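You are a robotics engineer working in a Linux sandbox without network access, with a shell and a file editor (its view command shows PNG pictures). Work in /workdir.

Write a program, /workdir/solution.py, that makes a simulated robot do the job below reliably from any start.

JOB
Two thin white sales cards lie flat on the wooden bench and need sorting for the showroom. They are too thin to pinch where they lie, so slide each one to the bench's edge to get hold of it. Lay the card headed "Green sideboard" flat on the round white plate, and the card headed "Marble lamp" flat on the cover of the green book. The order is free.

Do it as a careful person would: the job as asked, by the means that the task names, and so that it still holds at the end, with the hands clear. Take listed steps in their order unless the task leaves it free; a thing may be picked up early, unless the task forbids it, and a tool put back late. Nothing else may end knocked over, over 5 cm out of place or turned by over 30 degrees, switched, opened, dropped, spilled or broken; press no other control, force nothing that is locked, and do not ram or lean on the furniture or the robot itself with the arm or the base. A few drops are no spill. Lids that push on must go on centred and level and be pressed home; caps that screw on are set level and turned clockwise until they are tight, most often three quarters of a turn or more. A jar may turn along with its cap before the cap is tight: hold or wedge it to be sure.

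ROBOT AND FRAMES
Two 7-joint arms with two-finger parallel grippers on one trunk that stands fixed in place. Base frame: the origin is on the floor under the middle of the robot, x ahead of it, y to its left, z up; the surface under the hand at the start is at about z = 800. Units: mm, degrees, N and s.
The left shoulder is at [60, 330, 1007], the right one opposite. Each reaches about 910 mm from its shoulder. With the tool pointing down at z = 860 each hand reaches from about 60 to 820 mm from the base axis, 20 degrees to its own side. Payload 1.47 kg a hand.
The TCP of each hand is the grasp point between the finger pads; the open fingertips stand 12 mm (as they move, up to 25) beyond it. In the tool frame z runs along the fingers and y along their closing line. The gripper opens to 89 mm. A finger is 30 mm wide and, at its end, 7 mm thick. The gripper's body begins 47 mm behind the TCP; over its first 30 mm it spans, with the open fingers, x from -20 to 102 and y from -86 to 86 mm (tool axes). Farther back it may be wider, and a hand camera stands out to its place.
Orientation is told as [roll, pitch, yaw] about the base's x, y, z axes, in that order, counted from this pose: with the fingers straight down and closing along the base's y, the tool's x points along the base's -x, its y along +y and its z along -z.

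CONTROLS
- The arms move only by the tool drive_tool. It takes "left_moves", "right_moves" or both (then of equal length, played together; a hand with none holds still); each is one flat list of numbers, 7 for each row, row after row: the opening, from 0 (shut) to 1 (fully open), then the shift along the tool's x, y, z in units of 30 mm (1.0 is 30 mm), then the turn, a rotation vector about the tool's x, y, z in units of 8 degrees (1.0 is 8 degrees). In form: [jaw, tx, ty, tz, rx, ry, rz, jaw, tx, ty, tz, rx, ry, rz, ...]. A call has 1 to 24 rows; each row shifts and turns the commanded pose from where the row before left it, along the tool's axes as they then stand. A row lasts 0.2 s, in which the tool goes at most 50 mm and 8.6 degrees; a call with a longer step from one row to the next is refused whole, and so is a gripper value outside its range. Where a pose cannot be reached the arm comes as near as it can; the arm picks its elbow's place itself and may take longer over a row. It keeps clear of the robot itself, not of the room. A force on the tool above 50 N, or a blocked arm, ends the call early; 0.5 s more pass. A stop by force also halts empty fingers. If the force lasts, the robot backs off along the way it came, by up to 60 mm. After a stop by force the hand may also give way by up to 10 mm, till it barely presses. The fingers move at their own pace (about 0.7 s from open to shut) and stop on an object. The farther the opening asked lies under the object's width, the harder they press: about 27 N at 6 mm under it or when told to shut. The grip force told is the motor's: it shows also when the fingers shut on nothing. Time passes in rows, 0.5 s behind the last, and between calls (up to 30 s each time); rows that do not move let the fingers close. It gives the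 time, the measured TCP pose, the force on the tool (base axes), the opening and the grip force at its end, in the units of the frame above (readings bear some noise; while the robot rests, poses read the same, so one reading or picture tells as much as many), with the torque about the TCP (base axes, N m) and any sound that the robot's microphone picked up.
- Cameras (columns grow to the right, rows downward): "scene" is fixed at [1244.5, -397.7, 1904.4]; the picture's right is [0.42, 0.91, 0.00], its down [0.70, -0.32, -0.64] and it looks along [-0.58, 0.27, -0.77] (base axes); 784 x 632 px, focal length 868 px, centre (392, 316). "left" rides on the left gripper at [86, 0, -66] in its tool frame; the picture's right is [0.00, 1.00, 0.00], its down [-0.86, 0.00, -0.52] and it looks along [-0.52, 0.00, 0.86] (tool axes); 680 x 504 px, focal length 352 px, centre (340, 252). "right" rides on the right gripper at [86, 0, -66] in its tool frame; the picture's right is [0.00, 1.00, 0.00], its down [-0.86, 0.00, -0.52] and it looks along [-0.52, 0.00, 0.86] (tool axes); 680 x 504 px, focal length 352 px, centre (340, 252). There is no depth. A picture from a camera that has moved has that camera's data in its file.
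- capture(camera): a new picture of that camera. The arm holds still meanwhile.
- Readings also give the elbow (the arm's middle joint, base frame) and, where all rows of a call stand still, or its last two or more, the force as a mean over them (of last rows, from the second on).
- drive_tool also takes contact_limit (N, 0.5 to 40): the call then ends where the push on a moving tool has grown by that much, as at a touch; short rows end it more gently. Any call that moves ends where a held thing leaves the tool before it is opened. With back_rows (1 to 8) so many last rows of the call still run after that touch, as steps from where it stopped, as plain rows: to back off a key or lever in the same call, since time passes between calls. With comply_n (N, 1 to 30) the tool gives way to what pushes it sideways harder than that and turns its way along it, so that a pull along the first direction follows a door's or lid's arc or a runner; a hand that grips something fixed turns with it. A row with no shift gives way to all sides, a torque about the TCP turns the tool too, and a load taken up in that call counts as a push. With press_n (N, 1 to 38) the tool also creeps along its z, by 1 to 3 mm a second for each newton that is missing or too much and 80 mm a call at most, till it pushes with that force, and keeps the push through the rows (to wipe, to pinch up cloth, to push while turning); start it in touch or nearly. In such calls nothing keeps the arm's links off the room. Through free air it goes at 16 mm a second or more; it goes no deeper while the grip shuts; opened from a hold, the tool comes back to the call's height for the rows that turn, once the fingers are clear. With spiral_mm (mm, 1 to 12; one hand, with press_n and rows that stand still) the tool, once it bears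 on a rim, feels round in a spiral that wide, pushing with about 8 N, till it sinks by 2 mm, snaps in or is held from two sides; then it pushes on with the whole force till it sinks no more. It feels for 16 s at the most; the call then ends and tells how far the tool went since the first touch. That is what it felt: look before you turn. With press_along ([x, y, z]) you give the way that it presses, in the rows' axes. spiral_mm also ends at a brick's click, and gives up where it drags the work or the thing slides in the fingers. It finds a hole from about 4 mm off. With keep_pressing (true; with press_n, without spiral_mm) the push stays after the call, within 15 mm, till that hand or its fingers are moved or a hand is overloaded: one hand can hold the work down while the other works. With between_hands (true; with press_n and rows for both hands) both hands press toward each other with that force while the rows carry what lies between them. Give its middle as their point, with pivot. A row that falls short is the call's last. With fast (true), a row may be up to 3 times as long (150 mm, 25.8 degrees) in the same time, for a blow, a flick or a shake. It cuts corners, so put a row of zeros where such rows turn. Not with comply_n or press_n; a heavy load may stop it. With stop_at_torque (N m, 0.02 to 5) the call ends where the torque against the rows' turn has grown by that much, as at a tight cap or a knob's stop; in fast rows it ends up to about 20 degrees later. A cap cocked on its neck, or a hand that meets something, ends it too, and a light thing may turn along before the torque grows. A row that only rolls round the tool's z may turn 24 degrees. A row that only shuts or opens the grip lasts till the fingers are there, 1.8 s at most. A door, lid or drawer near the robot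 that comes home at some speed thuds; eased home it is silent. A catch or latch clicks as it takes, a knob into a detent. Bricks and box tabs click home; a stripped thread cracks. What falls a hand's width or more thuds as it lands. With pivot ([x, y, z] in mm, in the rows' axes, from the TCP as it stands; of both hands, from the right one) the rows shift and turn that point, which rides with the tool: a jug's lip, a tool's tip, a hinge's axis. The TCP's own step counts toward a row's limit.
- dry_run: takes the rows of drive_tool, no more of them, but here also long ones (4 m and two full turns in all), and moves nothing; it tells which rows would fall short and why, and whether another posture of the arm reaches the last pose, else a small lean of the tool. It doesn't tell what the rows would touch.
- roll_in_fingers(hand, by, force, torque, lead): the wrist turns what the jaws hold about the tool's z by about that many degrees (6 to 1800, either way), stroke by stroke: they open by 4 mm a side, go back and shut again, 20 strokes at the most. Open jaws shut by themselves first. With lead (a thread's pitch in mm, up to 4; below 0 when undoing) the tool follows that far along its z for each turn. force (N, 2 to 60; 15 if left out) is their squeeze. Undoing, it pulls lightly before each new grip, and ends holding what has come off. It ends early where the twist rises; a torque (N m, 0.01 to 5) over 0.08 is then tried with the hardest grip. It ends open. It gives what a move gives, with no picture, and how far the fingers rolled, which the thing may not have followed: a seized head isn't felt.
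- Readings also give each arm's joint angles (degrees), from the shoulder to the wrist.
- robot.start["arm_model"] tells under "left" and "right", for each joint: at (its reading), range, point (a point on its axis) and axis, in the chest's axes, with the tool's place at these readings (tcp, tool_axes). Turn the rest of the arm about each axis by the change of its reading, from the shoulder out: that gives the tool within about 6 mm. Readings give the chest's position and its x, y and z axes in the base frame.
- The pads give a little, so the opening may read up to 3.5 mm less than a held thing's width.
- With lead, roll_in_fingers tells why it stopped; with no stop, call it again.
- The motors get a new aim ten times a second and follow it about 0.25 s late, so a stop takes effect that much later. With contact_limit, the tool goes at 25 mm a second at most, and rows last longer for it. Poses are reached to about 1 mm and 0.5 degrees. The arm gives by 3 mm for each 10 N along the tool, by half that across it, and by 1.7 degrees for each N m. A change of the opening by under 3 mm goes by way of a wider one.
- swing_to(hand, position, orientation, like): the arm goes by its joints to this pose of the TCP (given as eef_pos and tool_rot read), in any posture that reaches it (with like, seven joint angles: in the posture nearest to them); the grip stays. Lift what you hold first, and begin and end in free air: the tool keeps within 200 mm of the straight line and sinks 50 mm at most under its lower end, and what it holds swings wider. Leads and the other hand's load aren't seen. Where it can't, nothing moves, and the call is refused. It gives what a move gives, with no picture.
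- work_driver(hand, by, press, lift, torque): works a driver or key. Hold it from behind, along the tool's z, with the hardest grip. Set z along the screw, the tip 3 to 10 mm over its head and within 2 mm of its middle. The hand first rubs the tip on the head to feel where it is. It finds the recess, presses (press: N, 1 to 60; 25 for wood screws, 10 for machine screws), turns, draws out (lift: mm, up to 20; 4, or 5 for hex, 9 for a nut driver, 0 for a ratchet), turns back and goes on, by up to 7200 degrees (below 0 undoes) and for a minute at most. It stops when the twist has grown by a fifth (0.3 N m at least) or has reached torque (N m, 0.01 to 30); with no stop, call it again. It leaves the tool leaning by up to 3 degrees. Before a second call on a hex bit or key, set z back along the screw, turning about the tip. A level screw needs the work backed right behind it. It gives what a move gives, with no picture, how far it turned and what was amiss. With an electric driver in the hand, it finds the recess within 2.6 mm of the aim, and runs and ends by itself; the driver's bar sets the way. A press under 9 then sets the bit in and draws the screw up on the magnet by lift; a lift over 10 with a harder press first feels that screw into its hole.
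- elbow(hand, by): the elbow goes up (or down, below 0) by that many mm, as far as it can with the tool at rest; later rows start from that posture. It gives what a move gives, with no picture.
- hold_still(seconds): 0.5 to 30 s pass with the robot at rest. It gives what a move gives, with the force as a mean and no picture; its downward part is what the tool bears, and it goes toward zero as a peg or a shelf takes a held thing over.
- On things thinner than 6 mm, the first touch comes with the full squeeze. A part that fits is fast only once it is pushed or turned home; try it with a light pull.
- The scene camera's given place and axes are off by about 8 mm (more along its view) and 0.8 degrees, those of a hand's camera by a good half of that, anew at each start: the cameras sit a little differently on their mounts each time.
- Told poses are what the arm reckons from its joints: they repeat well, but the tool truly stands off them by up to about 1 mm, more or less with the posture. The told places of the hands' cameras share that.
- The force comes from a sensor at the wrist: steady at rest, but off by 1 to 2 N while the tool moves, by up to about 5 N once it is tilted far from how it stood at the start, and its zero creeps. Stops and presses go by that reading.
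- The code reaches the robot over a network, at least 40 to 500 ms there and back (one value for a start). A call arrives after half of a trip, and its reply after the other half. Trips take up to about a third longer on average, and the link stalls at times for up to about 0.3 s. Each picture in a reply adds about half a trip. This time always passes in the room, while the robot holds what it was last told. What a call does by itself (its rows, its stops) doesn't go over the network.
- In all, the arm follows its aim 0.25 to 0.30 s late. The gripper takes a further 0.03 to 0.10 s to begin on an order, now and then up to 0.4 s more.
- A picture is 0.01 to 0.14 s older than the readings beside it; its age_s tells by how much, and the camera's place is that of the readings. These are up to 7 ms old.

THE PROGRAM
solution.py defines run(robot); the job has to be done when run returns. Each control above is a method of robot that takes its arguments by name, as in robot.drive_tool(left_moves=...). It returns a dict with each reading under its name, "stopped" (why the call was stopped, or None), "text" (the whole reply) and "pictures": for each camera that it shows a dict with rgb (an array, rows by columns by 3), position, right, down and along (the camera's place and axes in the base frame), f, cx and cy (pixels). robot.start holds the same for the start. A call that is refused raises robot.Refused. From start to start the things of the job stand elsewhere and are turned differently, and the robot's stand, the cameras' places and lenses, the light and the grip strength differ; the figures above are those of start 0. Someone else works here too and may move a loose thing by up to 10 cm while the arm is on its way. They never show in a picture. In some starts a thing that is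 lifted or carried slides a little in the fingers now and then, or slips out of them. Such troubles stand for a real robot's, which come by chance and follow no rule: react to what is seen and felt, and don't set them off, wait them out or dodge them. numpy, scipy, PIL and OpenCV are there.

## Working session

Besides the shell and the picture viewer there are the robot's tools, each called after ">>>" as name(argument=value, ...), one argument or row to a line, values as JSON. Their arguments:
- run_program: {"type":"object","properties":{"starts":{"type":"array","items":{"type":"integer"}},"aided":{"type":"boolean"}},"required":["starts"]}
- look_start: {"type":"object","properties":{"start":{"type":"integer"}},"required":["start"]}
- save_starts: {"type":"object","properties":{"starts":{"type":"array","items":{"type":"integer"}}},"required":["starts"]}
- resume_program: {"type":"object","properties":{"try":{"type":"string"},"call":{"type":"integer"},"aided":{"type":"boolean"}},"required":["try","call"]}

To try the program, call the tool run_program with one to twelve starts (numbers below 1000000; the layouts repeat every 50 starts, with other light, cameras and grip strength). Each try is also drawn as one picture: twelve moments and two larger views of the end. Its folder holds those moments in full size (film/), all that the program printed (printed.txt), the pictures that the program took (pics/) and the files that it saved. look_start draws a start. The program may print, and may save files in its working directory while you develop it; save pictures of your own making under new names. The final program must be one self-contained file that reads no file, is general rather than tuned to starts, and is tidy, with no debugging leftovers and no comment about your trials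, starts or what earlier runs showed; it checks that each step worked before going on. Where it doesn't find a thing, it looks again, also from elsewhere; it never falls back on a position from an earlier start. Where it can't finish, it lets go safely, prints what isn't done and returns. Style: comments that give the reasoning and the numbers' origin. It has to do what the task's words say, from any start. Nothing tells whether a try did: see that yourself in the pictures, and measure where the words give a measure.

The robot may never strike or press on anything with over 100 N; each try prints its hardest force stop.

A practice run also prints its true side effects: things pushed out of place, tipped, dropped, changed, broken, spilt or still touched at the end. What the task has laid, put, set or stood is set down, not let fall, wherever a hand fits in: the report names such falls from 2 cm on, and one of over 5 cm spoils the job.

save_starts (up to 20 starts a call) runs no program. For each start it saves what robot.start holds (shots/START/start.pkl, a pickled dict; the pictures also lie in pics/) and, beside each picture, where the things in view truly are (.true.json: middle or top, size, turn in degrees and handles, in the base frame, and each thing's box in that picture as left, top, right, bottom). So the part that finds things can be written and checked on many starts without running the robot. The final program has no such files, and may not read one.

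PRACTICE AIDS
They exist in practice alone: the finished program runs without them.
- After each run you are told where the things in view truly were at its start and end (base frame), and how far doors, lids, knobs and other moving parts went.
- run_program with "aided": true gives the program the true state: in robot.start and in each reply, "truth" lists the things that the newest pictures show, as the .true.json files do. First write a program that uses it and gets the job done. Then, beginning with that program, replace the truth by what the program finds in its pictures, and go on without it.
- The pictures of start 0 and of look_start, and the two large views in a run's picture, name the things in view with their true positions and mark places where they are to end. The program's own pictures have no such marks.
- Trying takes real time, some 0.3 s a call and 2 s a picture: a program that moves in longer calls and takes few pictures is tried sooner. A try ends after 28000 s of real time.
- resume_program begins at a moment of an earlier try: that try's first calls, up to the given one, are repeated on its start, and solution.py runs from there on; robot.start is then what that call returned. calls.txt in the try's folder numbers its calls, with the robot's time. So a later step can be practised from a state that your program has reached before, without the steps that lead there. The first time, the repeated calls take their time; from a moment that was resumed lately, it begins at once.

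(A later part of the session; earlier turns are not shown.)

>>> run_program(
  starts=[52,2,102,62,63,64,67,69],
)

```text
start 52: the program ran to its end; ended at 352 s after 181 calls; force stops 0; side effects: none; picture: runs/040_start52/film.png
truly, at the start (base frame, mm): sideboard sales card middle [347.0, 320.0, 800.0], turned 57.0 degrees; side plate middle [611.0, 421.0, 810.0], turned 112.0 degrees; lamp sales card middle [420.0, -110.0, 800.0], turned -115.0 degrees; dark linen book middle [630.0, -34.0, 814.0], turned 175.0 degrees; left cabinet door middle [806.0, 165.0, 1000.0], turned to 0.0 degrees (shut 0.0, open 100.0); right cabinet door middle [806.0, -65.0, 1000.0], turned to 0.0 degrees (shut 0.0, open 100.0); ink pad lid middle [799.0, 460.0, 814.0], turned to -0.0 degrees (shut 0.0, open 175.0); ink pad middle [800.0, 460.0, 806.0], turned -90.0 degrees; rubber stamp middle [740.0, 605.0, 839.0], turned -90.0 degrees
truly, at the end (base frame, mm): sideboard sales card middle [609.0, 419.0, 809.0], turned 104.0 degrees; side plate middle [611.0, 421.0, 810.0], turned 112.0 degrees; lamp sales card middle [626.0, -37.0, 828.0], turned -154.0 degrees; dark linen book middle [630.0, -34.0, 814.0], turned 175.0 degrees; kitchen scale tare button middle [579.0, -415.0, 819.0], slid to -0.0 (shut 0.0, open 2.0); glass candle holder middle [610.0, -540.0, 865.0], turned -90.0 degrees; kitchen scale middle [665.0, -360.0, 809.0], turned -90.0 degrees
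truly, parts that move: left cabinet door turns from 0 (shut) to 100 (open) degrees: 0 at the start, 0 to 0 on the way, 0 at the end; right cabinet door turns from 0 (shut) to 100 (open) degrees: 0 at the start, 0 to 0 on the way, 0 at the end; ink pad lid turns from 0 (shut) to 175 (open) degrees: -0 at the start, -0 to -0 on the way, -0 at the end; kitchen scale tare button slides from 0 (shut) to 2 (open) mm: -0 at the start, -0 to -0 on the way, -0 at the end
k [629.4 -32.7 823.6] y175 t0.0 | edge [268.  116.3 800. ] -0.3
> withdraw
    [181] t=351.7 drive r [390.9, -380.2, 1149.6] F=[-0.3, 0.2, -0.7] w=88.7 q=[41, -52, -28, 128, -28, 81, 18] el=[-79, -481, 1223] 
"Green sideboard" lies on the plate.
"Marble lamp" lies on the book.

start 2: the program ran to its end; ended at 1574 s after 746 calls; force stops 0; side effects: none; picture: runs/040_start2/film.png
truly, at the start (base frame, mm): sideboard sales card middle [347.0, 320.0, 800.0], turned 57.0 degrees; side plate middle [611.0, 421.0, 810.0], turned 112.0 degrees; lamp sales card middle [420.0, -110.0, 800.0], turned -115.0 degrees; dark linen book middle [630.0, -34.0, 814.0], turned 175.0 degrees; right cabinet door middle [806.0, -65.0, 1000.0], turned to 0.0 degrees (shut 0.0, open 100.0); left cabinet door middle [806.0, 165.0, 1000.0], turned to 0.0 degrees (shut 0.0, open 100.0); kitchen scale middle [665.0, -360.0, 809.0], turned -90.0 degrees; rubber stamp middle [740.0, 605.0, 839.0], turned -90.0 degrees; waxing sponge middle [595.0, 740.0, 816.0]; kitchen scale tare button middle [579.0, -415.0, 819.0], slid to -0.0 (shut 0.0, open 2.0); ink pad lid middle [799.0, 460.0, 814.0], turned to -0.0 degrees (shut 0.0, open 175.0); ink pad middle [800.0, 460.0, 806.0], turned -90.0 degrees
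truly, at the end (base frame, mm): sideboard sales card middle [605.0, 428.0, 810.0], turned 176.0 degrees; side plate middle [611.0, 421.0, 810.0], turned 112.0 degrees; lamp sales card middle [627.0, -37.0, 828.0], turned -154.0 degrees; dark linen book middle [630.0, -34.0, 814.0], turned 175.0 degrees; kitchen scale tare button middle [579.0, -415.0, 819.0], slid to -0.0 (shut 0.0, open 2.0); glass candle holder middle [610.0, -540.0, 865.0], turned -90.0 degrees; kitchen scale middle [665.0, -360.0, 809.0], turned -90.0 degrees
truly, parts that move: right cabinet door turns from 0 (shut) to 100 (open) degrees: 0 at the start, 0 to 0 on the way, 0 at the end; left cabinet door turns from 0 (shut) to 100 (open) degrees: 0 at the start, 0 to 0 on the way, 0 at the end; kitchen scale tare button slides from 0 (shut) to 2 (open) mm: -0 at the start, -0 to -0 on the way, -0 at the end; ink pad lid turns from 0 (shut) to 175 (open) degrees: -0 at the start, -0 to -0 on the way, -0 at the end
k [630.3 -34.1 823.3] y175 t0.0 | edge [269.8  89.5 799.9] -0.6
> withdraw
    [746] t=1573.5 drive r [387.9, -378.8, 1148.7] F=[0.3, 0.9, -0.5] w=88.7 q=[45, -54, -29, 128, -31, 83, 22] el=[-72, -497, 1215] 
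"Green sideboard" lies on the plate.
"Marble lamp" lies on the book.

start 102: the program ran to its end; ended at 1725 s after 936 calls; force stops 0; side effects: none; picture: runs/040_start102/film.png
truly, at the start (base frame, mm): sideboard sales card middle [347.0, 320.0, 800.0], turned 57.0 degrees; side plate middle [611.0, 421.0, 810.0], turned 112.0 degrees; lamp sales card middle [420.0, -110.0, 800.0], turned -115.0 degrees; dark linen book middle [630.0, -34.0, 814.0], turned 175.0 degrees; right cabinet door middle [806.0, -65.0, 1000.0], turned to 0.0 degrees (shut 0.0, open 100.0); left cabinet door middle [806.0, 165.0, 1000.0], turned to 0.0 degrees (shut 0.0, open 100.0)
truly, at the end (base frame, mm): sideboard sales card middle [437.0, 20.0, 800.0], turned 81.0 degrees; side plate middle [611.0, 421.0, 810.0], turned 112.0 degrees; lamp sales card middle [631.0, -32.0, 828.0], turned -153.0 degrees; dark linen book middle [630.0, -34.0, 814.0], turned 175.0 degrees; kitchen scale tare button middle [579.0, -415.0, 819.0], slid to -0.0 (shut 0.0, open 2.0); glass candle holder middle [610.0, -540.0, 865.0], turned -90.0 degrees; kitchen scale middle [665.0, -360.0, 809.0], turned -90.0 degrees
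truly, parts that move: right cabinet door turns from 0 (shut) to 100 (open) degrees: 0 at the start, 0 to 0 on the way, 0 at the end; left cabinet door turns from 0 (shut) to 100 (open) degrees: 0 at the start, 0 to 0 on the way, 0 at the end; kitchen scale tare button slides from 0 (shut) to 2 (open) mm: -0 at the start, -0 to -0 on the way, -0 at the end; ink pad lid turns from 0 (shut) to 175 (open) degrees: -0 at the start, -0 to -0 on the way, -0 at the end
46, -17, 129, -13, 75, 5] el=[-102, 398, 1247] 
    [936] t=1725.1 swing l [390.1, 379.9, 1149.8] F=[-1.6, 0.1, 1.7] w=88.7 q=[41, -52, -28, 127, -28, 82, 18] el=[-78, 480, 1224] 
NOT DONE: "Green sideboard" was not seen lying flat on the plate.
"Marble lamp" lies on the book.

start 62: the program ran to its end; ended at 281 s after 161 calls; force stops 0; side effects: none; picture: runs/040_start62/film.png
truly, at the start (base frame, mm): sideboard sales card middle [417.0, 115.0, 800.0], turned -142.0 degrees; side plate middle [672.0, 338.0, 810.0], turned 0.0 degrees; lamp sales card middle [470.0, -16.0, 800.0], turned 7.0 degrees; dark linen book middle [658.0, -62.0, 814.0], turned -177.0 degrees; left cabinet door middle [806.0, 165.0, 1000.0], turned to 0.0 degrees (shut 0.0, open 100.0); kitchen scale tare button middle [579.0, -415.0, 819.0], slid to -0.0 (shut 0.0, open 2.0); ink pad lid middle [824.0, 460.0, 814.0], turned to -0.0 degrees (shut 0.0, open 175.0); kitchen scale middle [665.0, -360.0, 809.0], turned -90.0 degrees; ink pad middle [825.0, 460.0, 806.0], turned -90.0 degrees; rubber stamp middle [740.0, 605.0, 839.0], turned -90.0 degrees; right cabinet door middle [806.0, -65.0, 1000.0], turned to 0.0 degrees (shut 0.0, open 100.0); waxing sponge middle [595.0, 740.0, 816.0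]
truly, at the end (base frame, mm): sideboard sales card middle [671.0, 336.0, 811.0], turned -106.0 degrees; side plate middle [672.0, 338.0, 810.0], turned 0.0 degrees; lamp sales card middle [660.0, -62.0, 828.0], turned -6.0 degrees; dark linen book middle [658.0, -62.0, 814.0], turned -177.0 degrees; kitchen scale tare button middle [579.0, -415.0, 819.0], slid to -0.0 (shut 0.0, open 2.0); glass candle holder middle [610.0, -540.0, 865.0], turned -90.0 degrees; kitchen scale middle [665.0, -360.0, 809.0], turned -90.0 degrees
truly, parts that move: left cabinet door turns from 0 (shut) to 100 (open) degrees: 0 at the start, 0 to 0 on the way, 0 at the end; kitchen scale tare button slides from 0 (shut) to 2 (open) mm: -0 at the start, -0 to -0 on the way, -0 at the end; ink pad lid turns from 0 (shut) to 175 (open) degrees: -0 at the start, -0 to -0 on the way, -0 at the end; right cabinet door turns from 0 (shut) to 100 (open) degrees: 0 at the start, 0 to 0 on the way, 0 at the end
ate [671.5 336.3 820.2] y23 t0.0 | edge [ 269.2 -106.8  800.2] 0.1
> withdraw
    [161] t=281.2 drive l [388.7, 380.3, 1149.0] F=[0.0, 0.4, -0.1] w=88.8 q=[39, -53, -27, 128, -28, 80, 18] el=[-84, 478, 1222] 
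"Green sideboard" lies on the plate.
"Marble lamp" lies on the book.

start 63: the program ran to its end; ended at 248 s after 151 calls; force stops 0; side effects: none; picture: runs/040_start63/film.png
truly, at the start (base frame, mm): sideboard sales card middle [432.0, 109.0, 800.0], turned -6.0 degrees; side plate middle [642.0, 320.0, 810.0], turned 147.0 degrees; lamp sales card middle [450.0, -140.0, 800.0], turned 26.0 degrees; dark linen book middle [693.0, -33.0, 814.0], turned 19.0 degrees
truly, at the end (base frame, mm): sideboard sales card middle [641.0, 318.0, 809.0], turned 31.0 degrees; side plate middle [642.0, 320.0, 810.0], turned 147.0 degrees; lamp sales card middle [692.0, -33.0, 828.0], turned 15.0 degrees; dark linen book middle [693.0, -33.0, 814.0], turned 19.0 degrees; kitchen scale tare button middle [679.0, -415.0, 819.0], slid to -0.0 (shut 0.0, open 2.0)
truly, parts that move: kitchen scale tare button slides from 0 (shut) to 2 (open) mm: -0 at the start, -0 to -0 on the way, -0 at the end; left cabinet door turns from 0 (shut) to 100 (open) degrees: 0 at the start, 0 to 0 on the way, 0 at the end; right cabinet door turns from 0 (shut) to 100 (open) degrees: 0 at the start, 0 to 0 on the way, 0 at the end; ink pad lid turns from 0 (shut) to 175 (open) degrees: -0 at the start, -0 to -0 on the way, -0 at the end
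e [640.6 320.8 820.7] y-0 t0.0 | edge [ 369.3 -159.8  800.7] -0.0
> withdraw
    [151] t=247.7 drive l [389.2, 379.4, 1149.9] F=[-0.8, -0.3, 0.0] w=88.8 q=[39, -52, -27, 128, -27, 80, 18] el=[-83, 475, 1224] 
"Green sideboard" lies on the plate.
"Marble lamp" lies on the book.

start 64: the program ran to its end; ended at 326 s after 194 calls; force stops 0; side effects: none; picture: runs/040_start64/film.png
truly, at the start (base frame, mm): sideboard sales card middle [477.0, 75.0, 800.0], turned -9.0 degrees; side plate middle [573.0, 301.0, 810.0], turned 14.0 degrees; lamp sales card middle [453.0, -200.0, 800.0], turned 98.0 degrees; dark linen book middle [595.0, -128.0, 814.0], turned 97.0 degrees; kitchen scale middle [715.0, -360.0, 809.0], turned -90.0 degrees; glass candle holder middle [660.0, -540.0, 865.0], turned -90.0 degrees
truly, at the end (base frame, mm): sideboard sales card middle [572.0, 299.0, 809.0], turned 24.0 degrees; side plate middle [573.0, 301.0, 810.0], turned 14.0 degrees; lamp sales card middle [596.0, -127.0, 828.0], turned 85.0 degrees; dark linen book middle [595.0, -128.0, 814.0], turned 97.0 degrees; kitchen scale tare button middle [629.0, -415.0, 819.0], slid to -0.0 (shut 0.0, open 2.0); glass candle holder middle [660.0, -540.0, 865.0], turned -90.0 degrees
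truly, parts that move: left cabinet door turns from 0 (shut) to 100 (open) degrees: 0 at the start, 0 to 0 on the way, 0 at the end; ink pad lid turns from 0 (shut) to 175 (open) degrees: -0 at the start, -0 to -0 on the way, -0 at the end; right cabinet door turns from 0 (shut) to 100 (open) degrees: 0 at the start, 0 to 0 on the way, 0 at the end; kitchen scale tare button slides from 0 (shut) to 2 (open) mm: -0 at the start, -0 to -0 on the way, -0 at the end
te [573.  299.5 820.1] y-0 t0.0 | edge [ 318.3 -124.2  800.1] -0.3
> withdraw
    [194] t=326.2 drive l [390.0, 379.4, 1149.4] F=[-0.5, 0.4, 0.2] w=88.8 q=[40, -52, -27, 128, -28, 81, 18] el=[-79, 478, 1224] 
"Green sideboard" lies on the plate.
"Marble lamp" lies on the book.

start 67: the program ran to its end; ended at 337 s after 185 calls; force stops 0; side effects: none; picture: runs/040_start67/film.png
truly, at the start (base frame, mm): sideboard sales card middle [416.0, 231.0, 800.0], turned 38.0 degrees; side plate middle [635.0, 234.0, 810.0], turned -88.0 degrees; lamp sales card middle [379.0, -197.0, 800.0], turned 6.0 degrees; dark linen book middle [605.0, -98.0, 814.0], turned -41.0 degrees; left cabinet door middle [856.0, 165.0, 1000.0], turned to 0.0 degrees (shut 0.0, open 100.0); ink pad lid middle [798.0, 384.0, 814.0], turned to -0.0 degrees (shut 0.0, open 175.0); ink pad middle [799.0, 384.0, 806.0], turned -90.0 degrees
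truly, at the end (base frame, mm): sideboard sales card middle [633.0, 234.0, 810.0], turned 64.0 degrees; side plate middle [635.0, 234.0, 810.0], turned -88.0 degrees; lamp sales card middle [608.0, -101.0, 828.0], turned -33.0 degrees; dark linen book middle [605.0, -98.0, 814.0], turned -41.0 degrees; kitchen scale tare button middle [629.0, -415.0, 819.0], slid to -0.0 (shut 0.0, open 2.0); glass candle holder middle [660.0, -540.0, 865.0], turned -90.0 degrees
truly, parts that move: left cabinet door turns from 0 (shut) to 100 (open) degrees: 0 at the start, 0 to 0 on the way, 0 at the end; ink pad lid turns from 0 (shut) to 175 (open) degrees: -0 at the start, -0 to -0 on the way, -0 at the end; kitchen scale tare button slides from 0 (shut) to 2 (open) mm: -0 at the start, -0 to -0 on the way, -0 at the end; right cabinet door turns from 0 (shut) to 100 (open) degrees: 0 at the start, 0 to 0 on the way, 0 at the end
te [635.5 234.1 821.2] y-3 t0.0 | edge [ 318.2 -125.6  801.4] -0.3
> withdraw
    [185] t=336.6 drive l [389.9, 380.4, 1149.0] F=[0.2, -1.0, 0.1] w=88.8 q=[40, -53, -28, 128, -28, 81, 18] el=[-81, 480, 1222] 
"Green sideboard" lies on the plate.
"Marble lamp" lies on the book.

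start 69: the program ran to its end; ended at 1555 s after 829 calls; force stops 0; side effects: none; picture: runs/040_start69/film.png
truly, at the start (base frame, mm): sideboard sales card middle [518.0, 350.0, 800.0], turned -21.0 degrees; side plate middle [712.0, 200.0, 810.0], turned -90.0 degrees; lamp sales card middle [428.0, 140.0, 800.0], turned 161.0 degrees; dark linen book middle [636.0, -80.0, 814.0], turned -98.0 degrees; right cabinet door middle [806.0, -65.0, 1000.0], turned to 0.0 degrees (shut 0.0, open 100.0)
truly, at the end (base frame, mm): sideboard sales card middle [496.0, 150.0, 800.0], turned 133.0 degrees; side plate middle [712.0, 200.0, 810.0], turned -90.0 degrees; lamp sales card middle [637.0, -80.0, 828.0], turned 168.0 degrees; dark linen book middle [636.0, -80.0, 814.0], turned -98.0 degrees; kitchen scale tare button middle [579.0, -415.0, 819.0], slid to -0.0 (shut 0.0, open 2.0); glass candle holder middle [610.0, -540.0, 865.0], turned -90.0 degrees; kitchen scale middle [665.0, -360.0, 809.0], turned -90.0 degrees
truly, parts that move: right cabinet door turns from 0 (shut) to 100 (open) degrees: 0 at the start, 0 to 0 on the way, 0 at the end; kitchen scale tare button slides from 0 (shut) to 2 (open) mm: -0 at the start, -0 to -0 on the way, -0 at the end; left cabinet door turns from 0 (shut) to 100 (open) degrees: 0 at the start, 0 to 0 on the way, 0 at the end; ink pad lid turns from 0 (shut) to 175 (open) degrees: -0 at the start, -0 to -0 on the way, -0 at the end
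 -30, -4, 155, -58, 52, 13] el=[10, 419, 1286] 
    [829] t=1555.1 drive l [389.2, 380.5, 1149.3] F=[0.7, -0.1, 1.2] w=88.8 q=[41, -53, -28, 128, -28, 81, 19] el=[-79, 483, 1221] 
NOT DONE: "Green sideboard" was not seen lying flat on the plate.
"Marble lamp" lies on the book.
```

```bash
cd /workdir; for s in 2 102 69; do echo == $s; grep -n "Looking again" runs/040_start$s/printed.txt | cut -c1-200; done; n=$(grep -n "Looking again" runs/040_start102/printed.txt | head -2 | tail -1 | cut -d: -f1); sed -n "$((n-22)),$((n+16))p" runs/040_start102/printed.txt | cut -c1-260
```

```text
== 2
137:Looking again: "Green sideboard" cannot be seen in the fingers
199:Looking again: "Green sideboard" cannot be seen in the fingers
261:Looking again: "Green sideboard" cannot be seen in the fingers
289:Looking again: "Marble lamp" is not where it was
338:Looking again: "Green sideboard" cannot be seen in the fingers
401:Looking again: "Green sideboard" cannot be seen in the fingers
464:Looking again: "Green sideboard" cannot be seen in the fingers
527:Looking again: "Green sideboard" cannot be seen in the fingers
590:Looking again: "Green sideboard" cannot be seen in the fingers
== 102
149:Looking again: "Green sideboard" cannot be seen in the fingers
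211:Looking again: "Green sideboard" cannot be seen in the fingers
276:Looking again: "Green sideboard" cannot be seen in the fingers
338:Looking again: "Green sideboard" cannot be seen in the fingers
395:Looking again: the card slipped out of the fingers
443:Looking again: "Green sideboard" cannot be seen in the fingers
507:Looking again: "Green sideboard" cannot be seen in the fingers
572:Looking again: "Green sideboard" cannot be seen in the fingers
634:Looking again: "Green sideboard" cannot be seen in the fingers
699:Looking again: "Green sideboard" cannot be seen in the fingers
756:Looking again: "Green sideboard" cannot be seen in the fingers
821:Looking again: "Green sideboard" cannot be seen in the fingers
== 69
153:Looking again: the left arm fell short of [206. 104. 867.]
188:Looking again: the plate cannot be seen under the card
242:Looking again: the card slipped out of the fingers
288:Looking again: the plate cannot be seen under the card
347:Looking again: the plate cannot be seen under the card
407:Looking again: the plate cannot be seen under the card
466:Looking again: the plate cannot be seen under the card
528:Looking again: the plate cannot be seen under the card
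585:Looking again: the card slipped out of the fingers
623:Looking again: the card slipped out of the fingers
662:Looking again: the card slipped out of the fingers
705:Looking again: the plate cannot be seen under the card
= slide Green [284.2 104.8 800.1] y60 t0.4 edge [267.6 114.1 799.2]
> pinch Green sideboard left
    [237] t=424.8 drive l [195.2, 104.4, 863.8] F=[-1.7, 0.8, 3.3] w=22.0 q=[49, 16, 65, 161, -70, 100, 84] el=[93, 221, 1282] 
    [239] t=428.4 drive r [279.5, 13.2, 1025.6] F=[0.2, 0.3, -0.1] w=88.7 q=[72, -39, -15, 155, -20, 27, 14] el=[27, -472, 1266] 
    [240] t=429.9 drive l [196.5, 105.5, 803.0] F=[-1.7, 0.9, 2.9] w=22.0 q=[61, 38, 48, 154, -77, 108, 97] el=[128, 131, 1218] 
    [242] t=434.0 drive l [247.2, 105.2, 803.5] F=[-2.7, 1.0, 2.4] w=22.0 q=[53, 32, 44, 158, -87, 103, 93] el=[143, 158, 1235] stopped in row 14 (left hand): the force on the tool changed by as much as was asked; the commanded 
    [243] t=434.9 drive l [245.5, 104.0, 806.1] F=[-1.4, 0.8, 3.0] w=22.0 q=[53, 32, 44, 158, -86, 103, 93] el=[141, 160, 1237] 
    [244] t=436.5 drive l [246.4, 103.7, 809.0] F=[-1.2, 1.0, 9.9] w=1.2 q=[54, 32, 44, 158, -86, 105, 93] el=[141, 155, 1234] 
    [245] t=438.6 drive l [291.7, 105.3, 856.5] F=[-1.6, 0.7, 2.9] w=0.3 q=[40, 7, 49, 166, -90, 86, 80] el=[88, 254, 1293] 
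> check_hold Green sideboard left 
= check_hold held [-0.2 -0.  38.6] Green [329.8 105.4 850.3] y61 t9.3
    [247] t=442.6 drive r [389.7, -379.3, 1149.7] F=[0.4, 0.5, -0.2] w=88.7 q=[39, -52, -27, 128, -27, 81, 18] el=[-80, -475, 1226] 
> hover left plate 
    [249] t=448.0 drive l [592.0, 404.3, 874.2] F=[-2.1, 1.1, 2.0] w=0.3 q=[-3, 12, 7, 135, -109, 45, 53] el=[169, 329, 1284] 
= hover yaw 45
    [250] dry: right hand would fall short: row 4 (row 4: the arm is stretched; short by 12.0 mm and 1.0 degrees; no clear posture reaches the last pose from here; it does with the tool
    [251] dry: right hand would fall short: row 4 (row 4: the arm would meet the other arm; short by 46.0 mm and 4.0 degrees; no clear posture reaches the last pose from here)
    [252] dry: right hand would fall short: row 4 (row 4: the arm is stretched; short by 111.0 mm and 8.0 degrees; no clear posture reaches the last pose from here)
    [253] dry: right hand would fall short: row 4 (row 4: the arm would meet the other arm; short by 19.0 mm and 2.0 degrees; no clear posture reaches the last pose from here; it does w
    [254] dry: right hand would fall short: row 3, 4 (row 3: the arm is stretched; short by 7.0 mm and 0.0 degrees; no clear posture reaches the last pose from here)
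    [256] t=452.2 drive r [432.8, 178.8, 1150.7] F=[-0.3, 0.3, 0.2] w=88.7 q=[76, -2, -22, 118, -4, 8, 3] el=[88, -300, 1302] 
> check_hold Green sideboard left 
Looking again: "Green sideboard" cannot be seen in the fingers
> withdraw
    [258] t=457.1 drive r [389.4, -380.3, 1148.9] F=[0.3, 0.5, 0.8] w=88.7 q=[40, -53, -28, 128, -28, 81, 18] el=[-81, -480, 1222] 
> hover left bench 
    [260] t=461.1 drive l [405.0, 21.4, 880.4] F=[-1.4, 0.7, 2.1] w=0.3 q=[26, 0, 33, 149, -108, 51, 58] el=[90, 284, 1300] 
= hover yaw -4
> set_down left bench  -4.400564122091296
    [261] t=461.9 drive l [404.6, 22.7, 875.7] F=[-1.5, 0.5, 1.9] w=0.3 q=[26, 2, 34, 149, -108, 52, 58] el=[95, 281, 1299] 
    [262] t=464.0 drive l [404.8, 22.0, 844.4] F=[-1.5, 0.7, 2.3] w=0.3 q=[26, 9, 33, 148, -113, 57, 64] el=[126, 265, 1290] 
    [263] t=465.5 drive l [404.8, 22.1, 844.5] F=[-1.4, 0.7, 2.3] w=22.0 q=[26, 9, 33, 148, -113, 57, 64] el=[126, 265, 1290] 
    [264] t=468.9 drive l [361.7, 25.4, 831.3] F=[-1.1, 0.3, 1.6] w=22.0 q=[22, 0, 32, 149, -92, 32, 43] el=[91, 287, 1300] 
    [265] t=470.8 drive l [341.2, 27.3, 912.8] F=[-1.3, 0.3, 1.2] w=22.0 q=[29, -20, 28, 154, -62, 29, 15] el=[0, 334, 1299] 
= set_down 
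    [266] t=473.1 drive l [307.1, 29.6, 948.9] F=[-1.2, 0.2, 1.3] w=22.0 q=[38, -29, 26, 156, -46, 35, 5] el=[-34, 376, 1286] 
    [267] t=474.6 drive l [306.6, 29.3, 961.5] F=[-1.4, 0.3, 1.5] w=22.0 q=[40, -31, 24, 156, -44, 37, 2] el=[-38, 383, 1283] 
    [268] t=477.8 drive l [390.4, 381.3, 1149.3] F=[-1.5, 0.1, 0.6] w=88.7 q=[19, -45, -18, 128, -14, 76, 5] el=[-98, 401, 1249] 
    [269] t=479.1 swing l [389.9, 380.0, 1149.6] F=[-1.2, 0.3, 0.6] w=88.7 q=[41, -52, -28, 127, -28, 82, 18] el=[-77, 481, 1224] 
```

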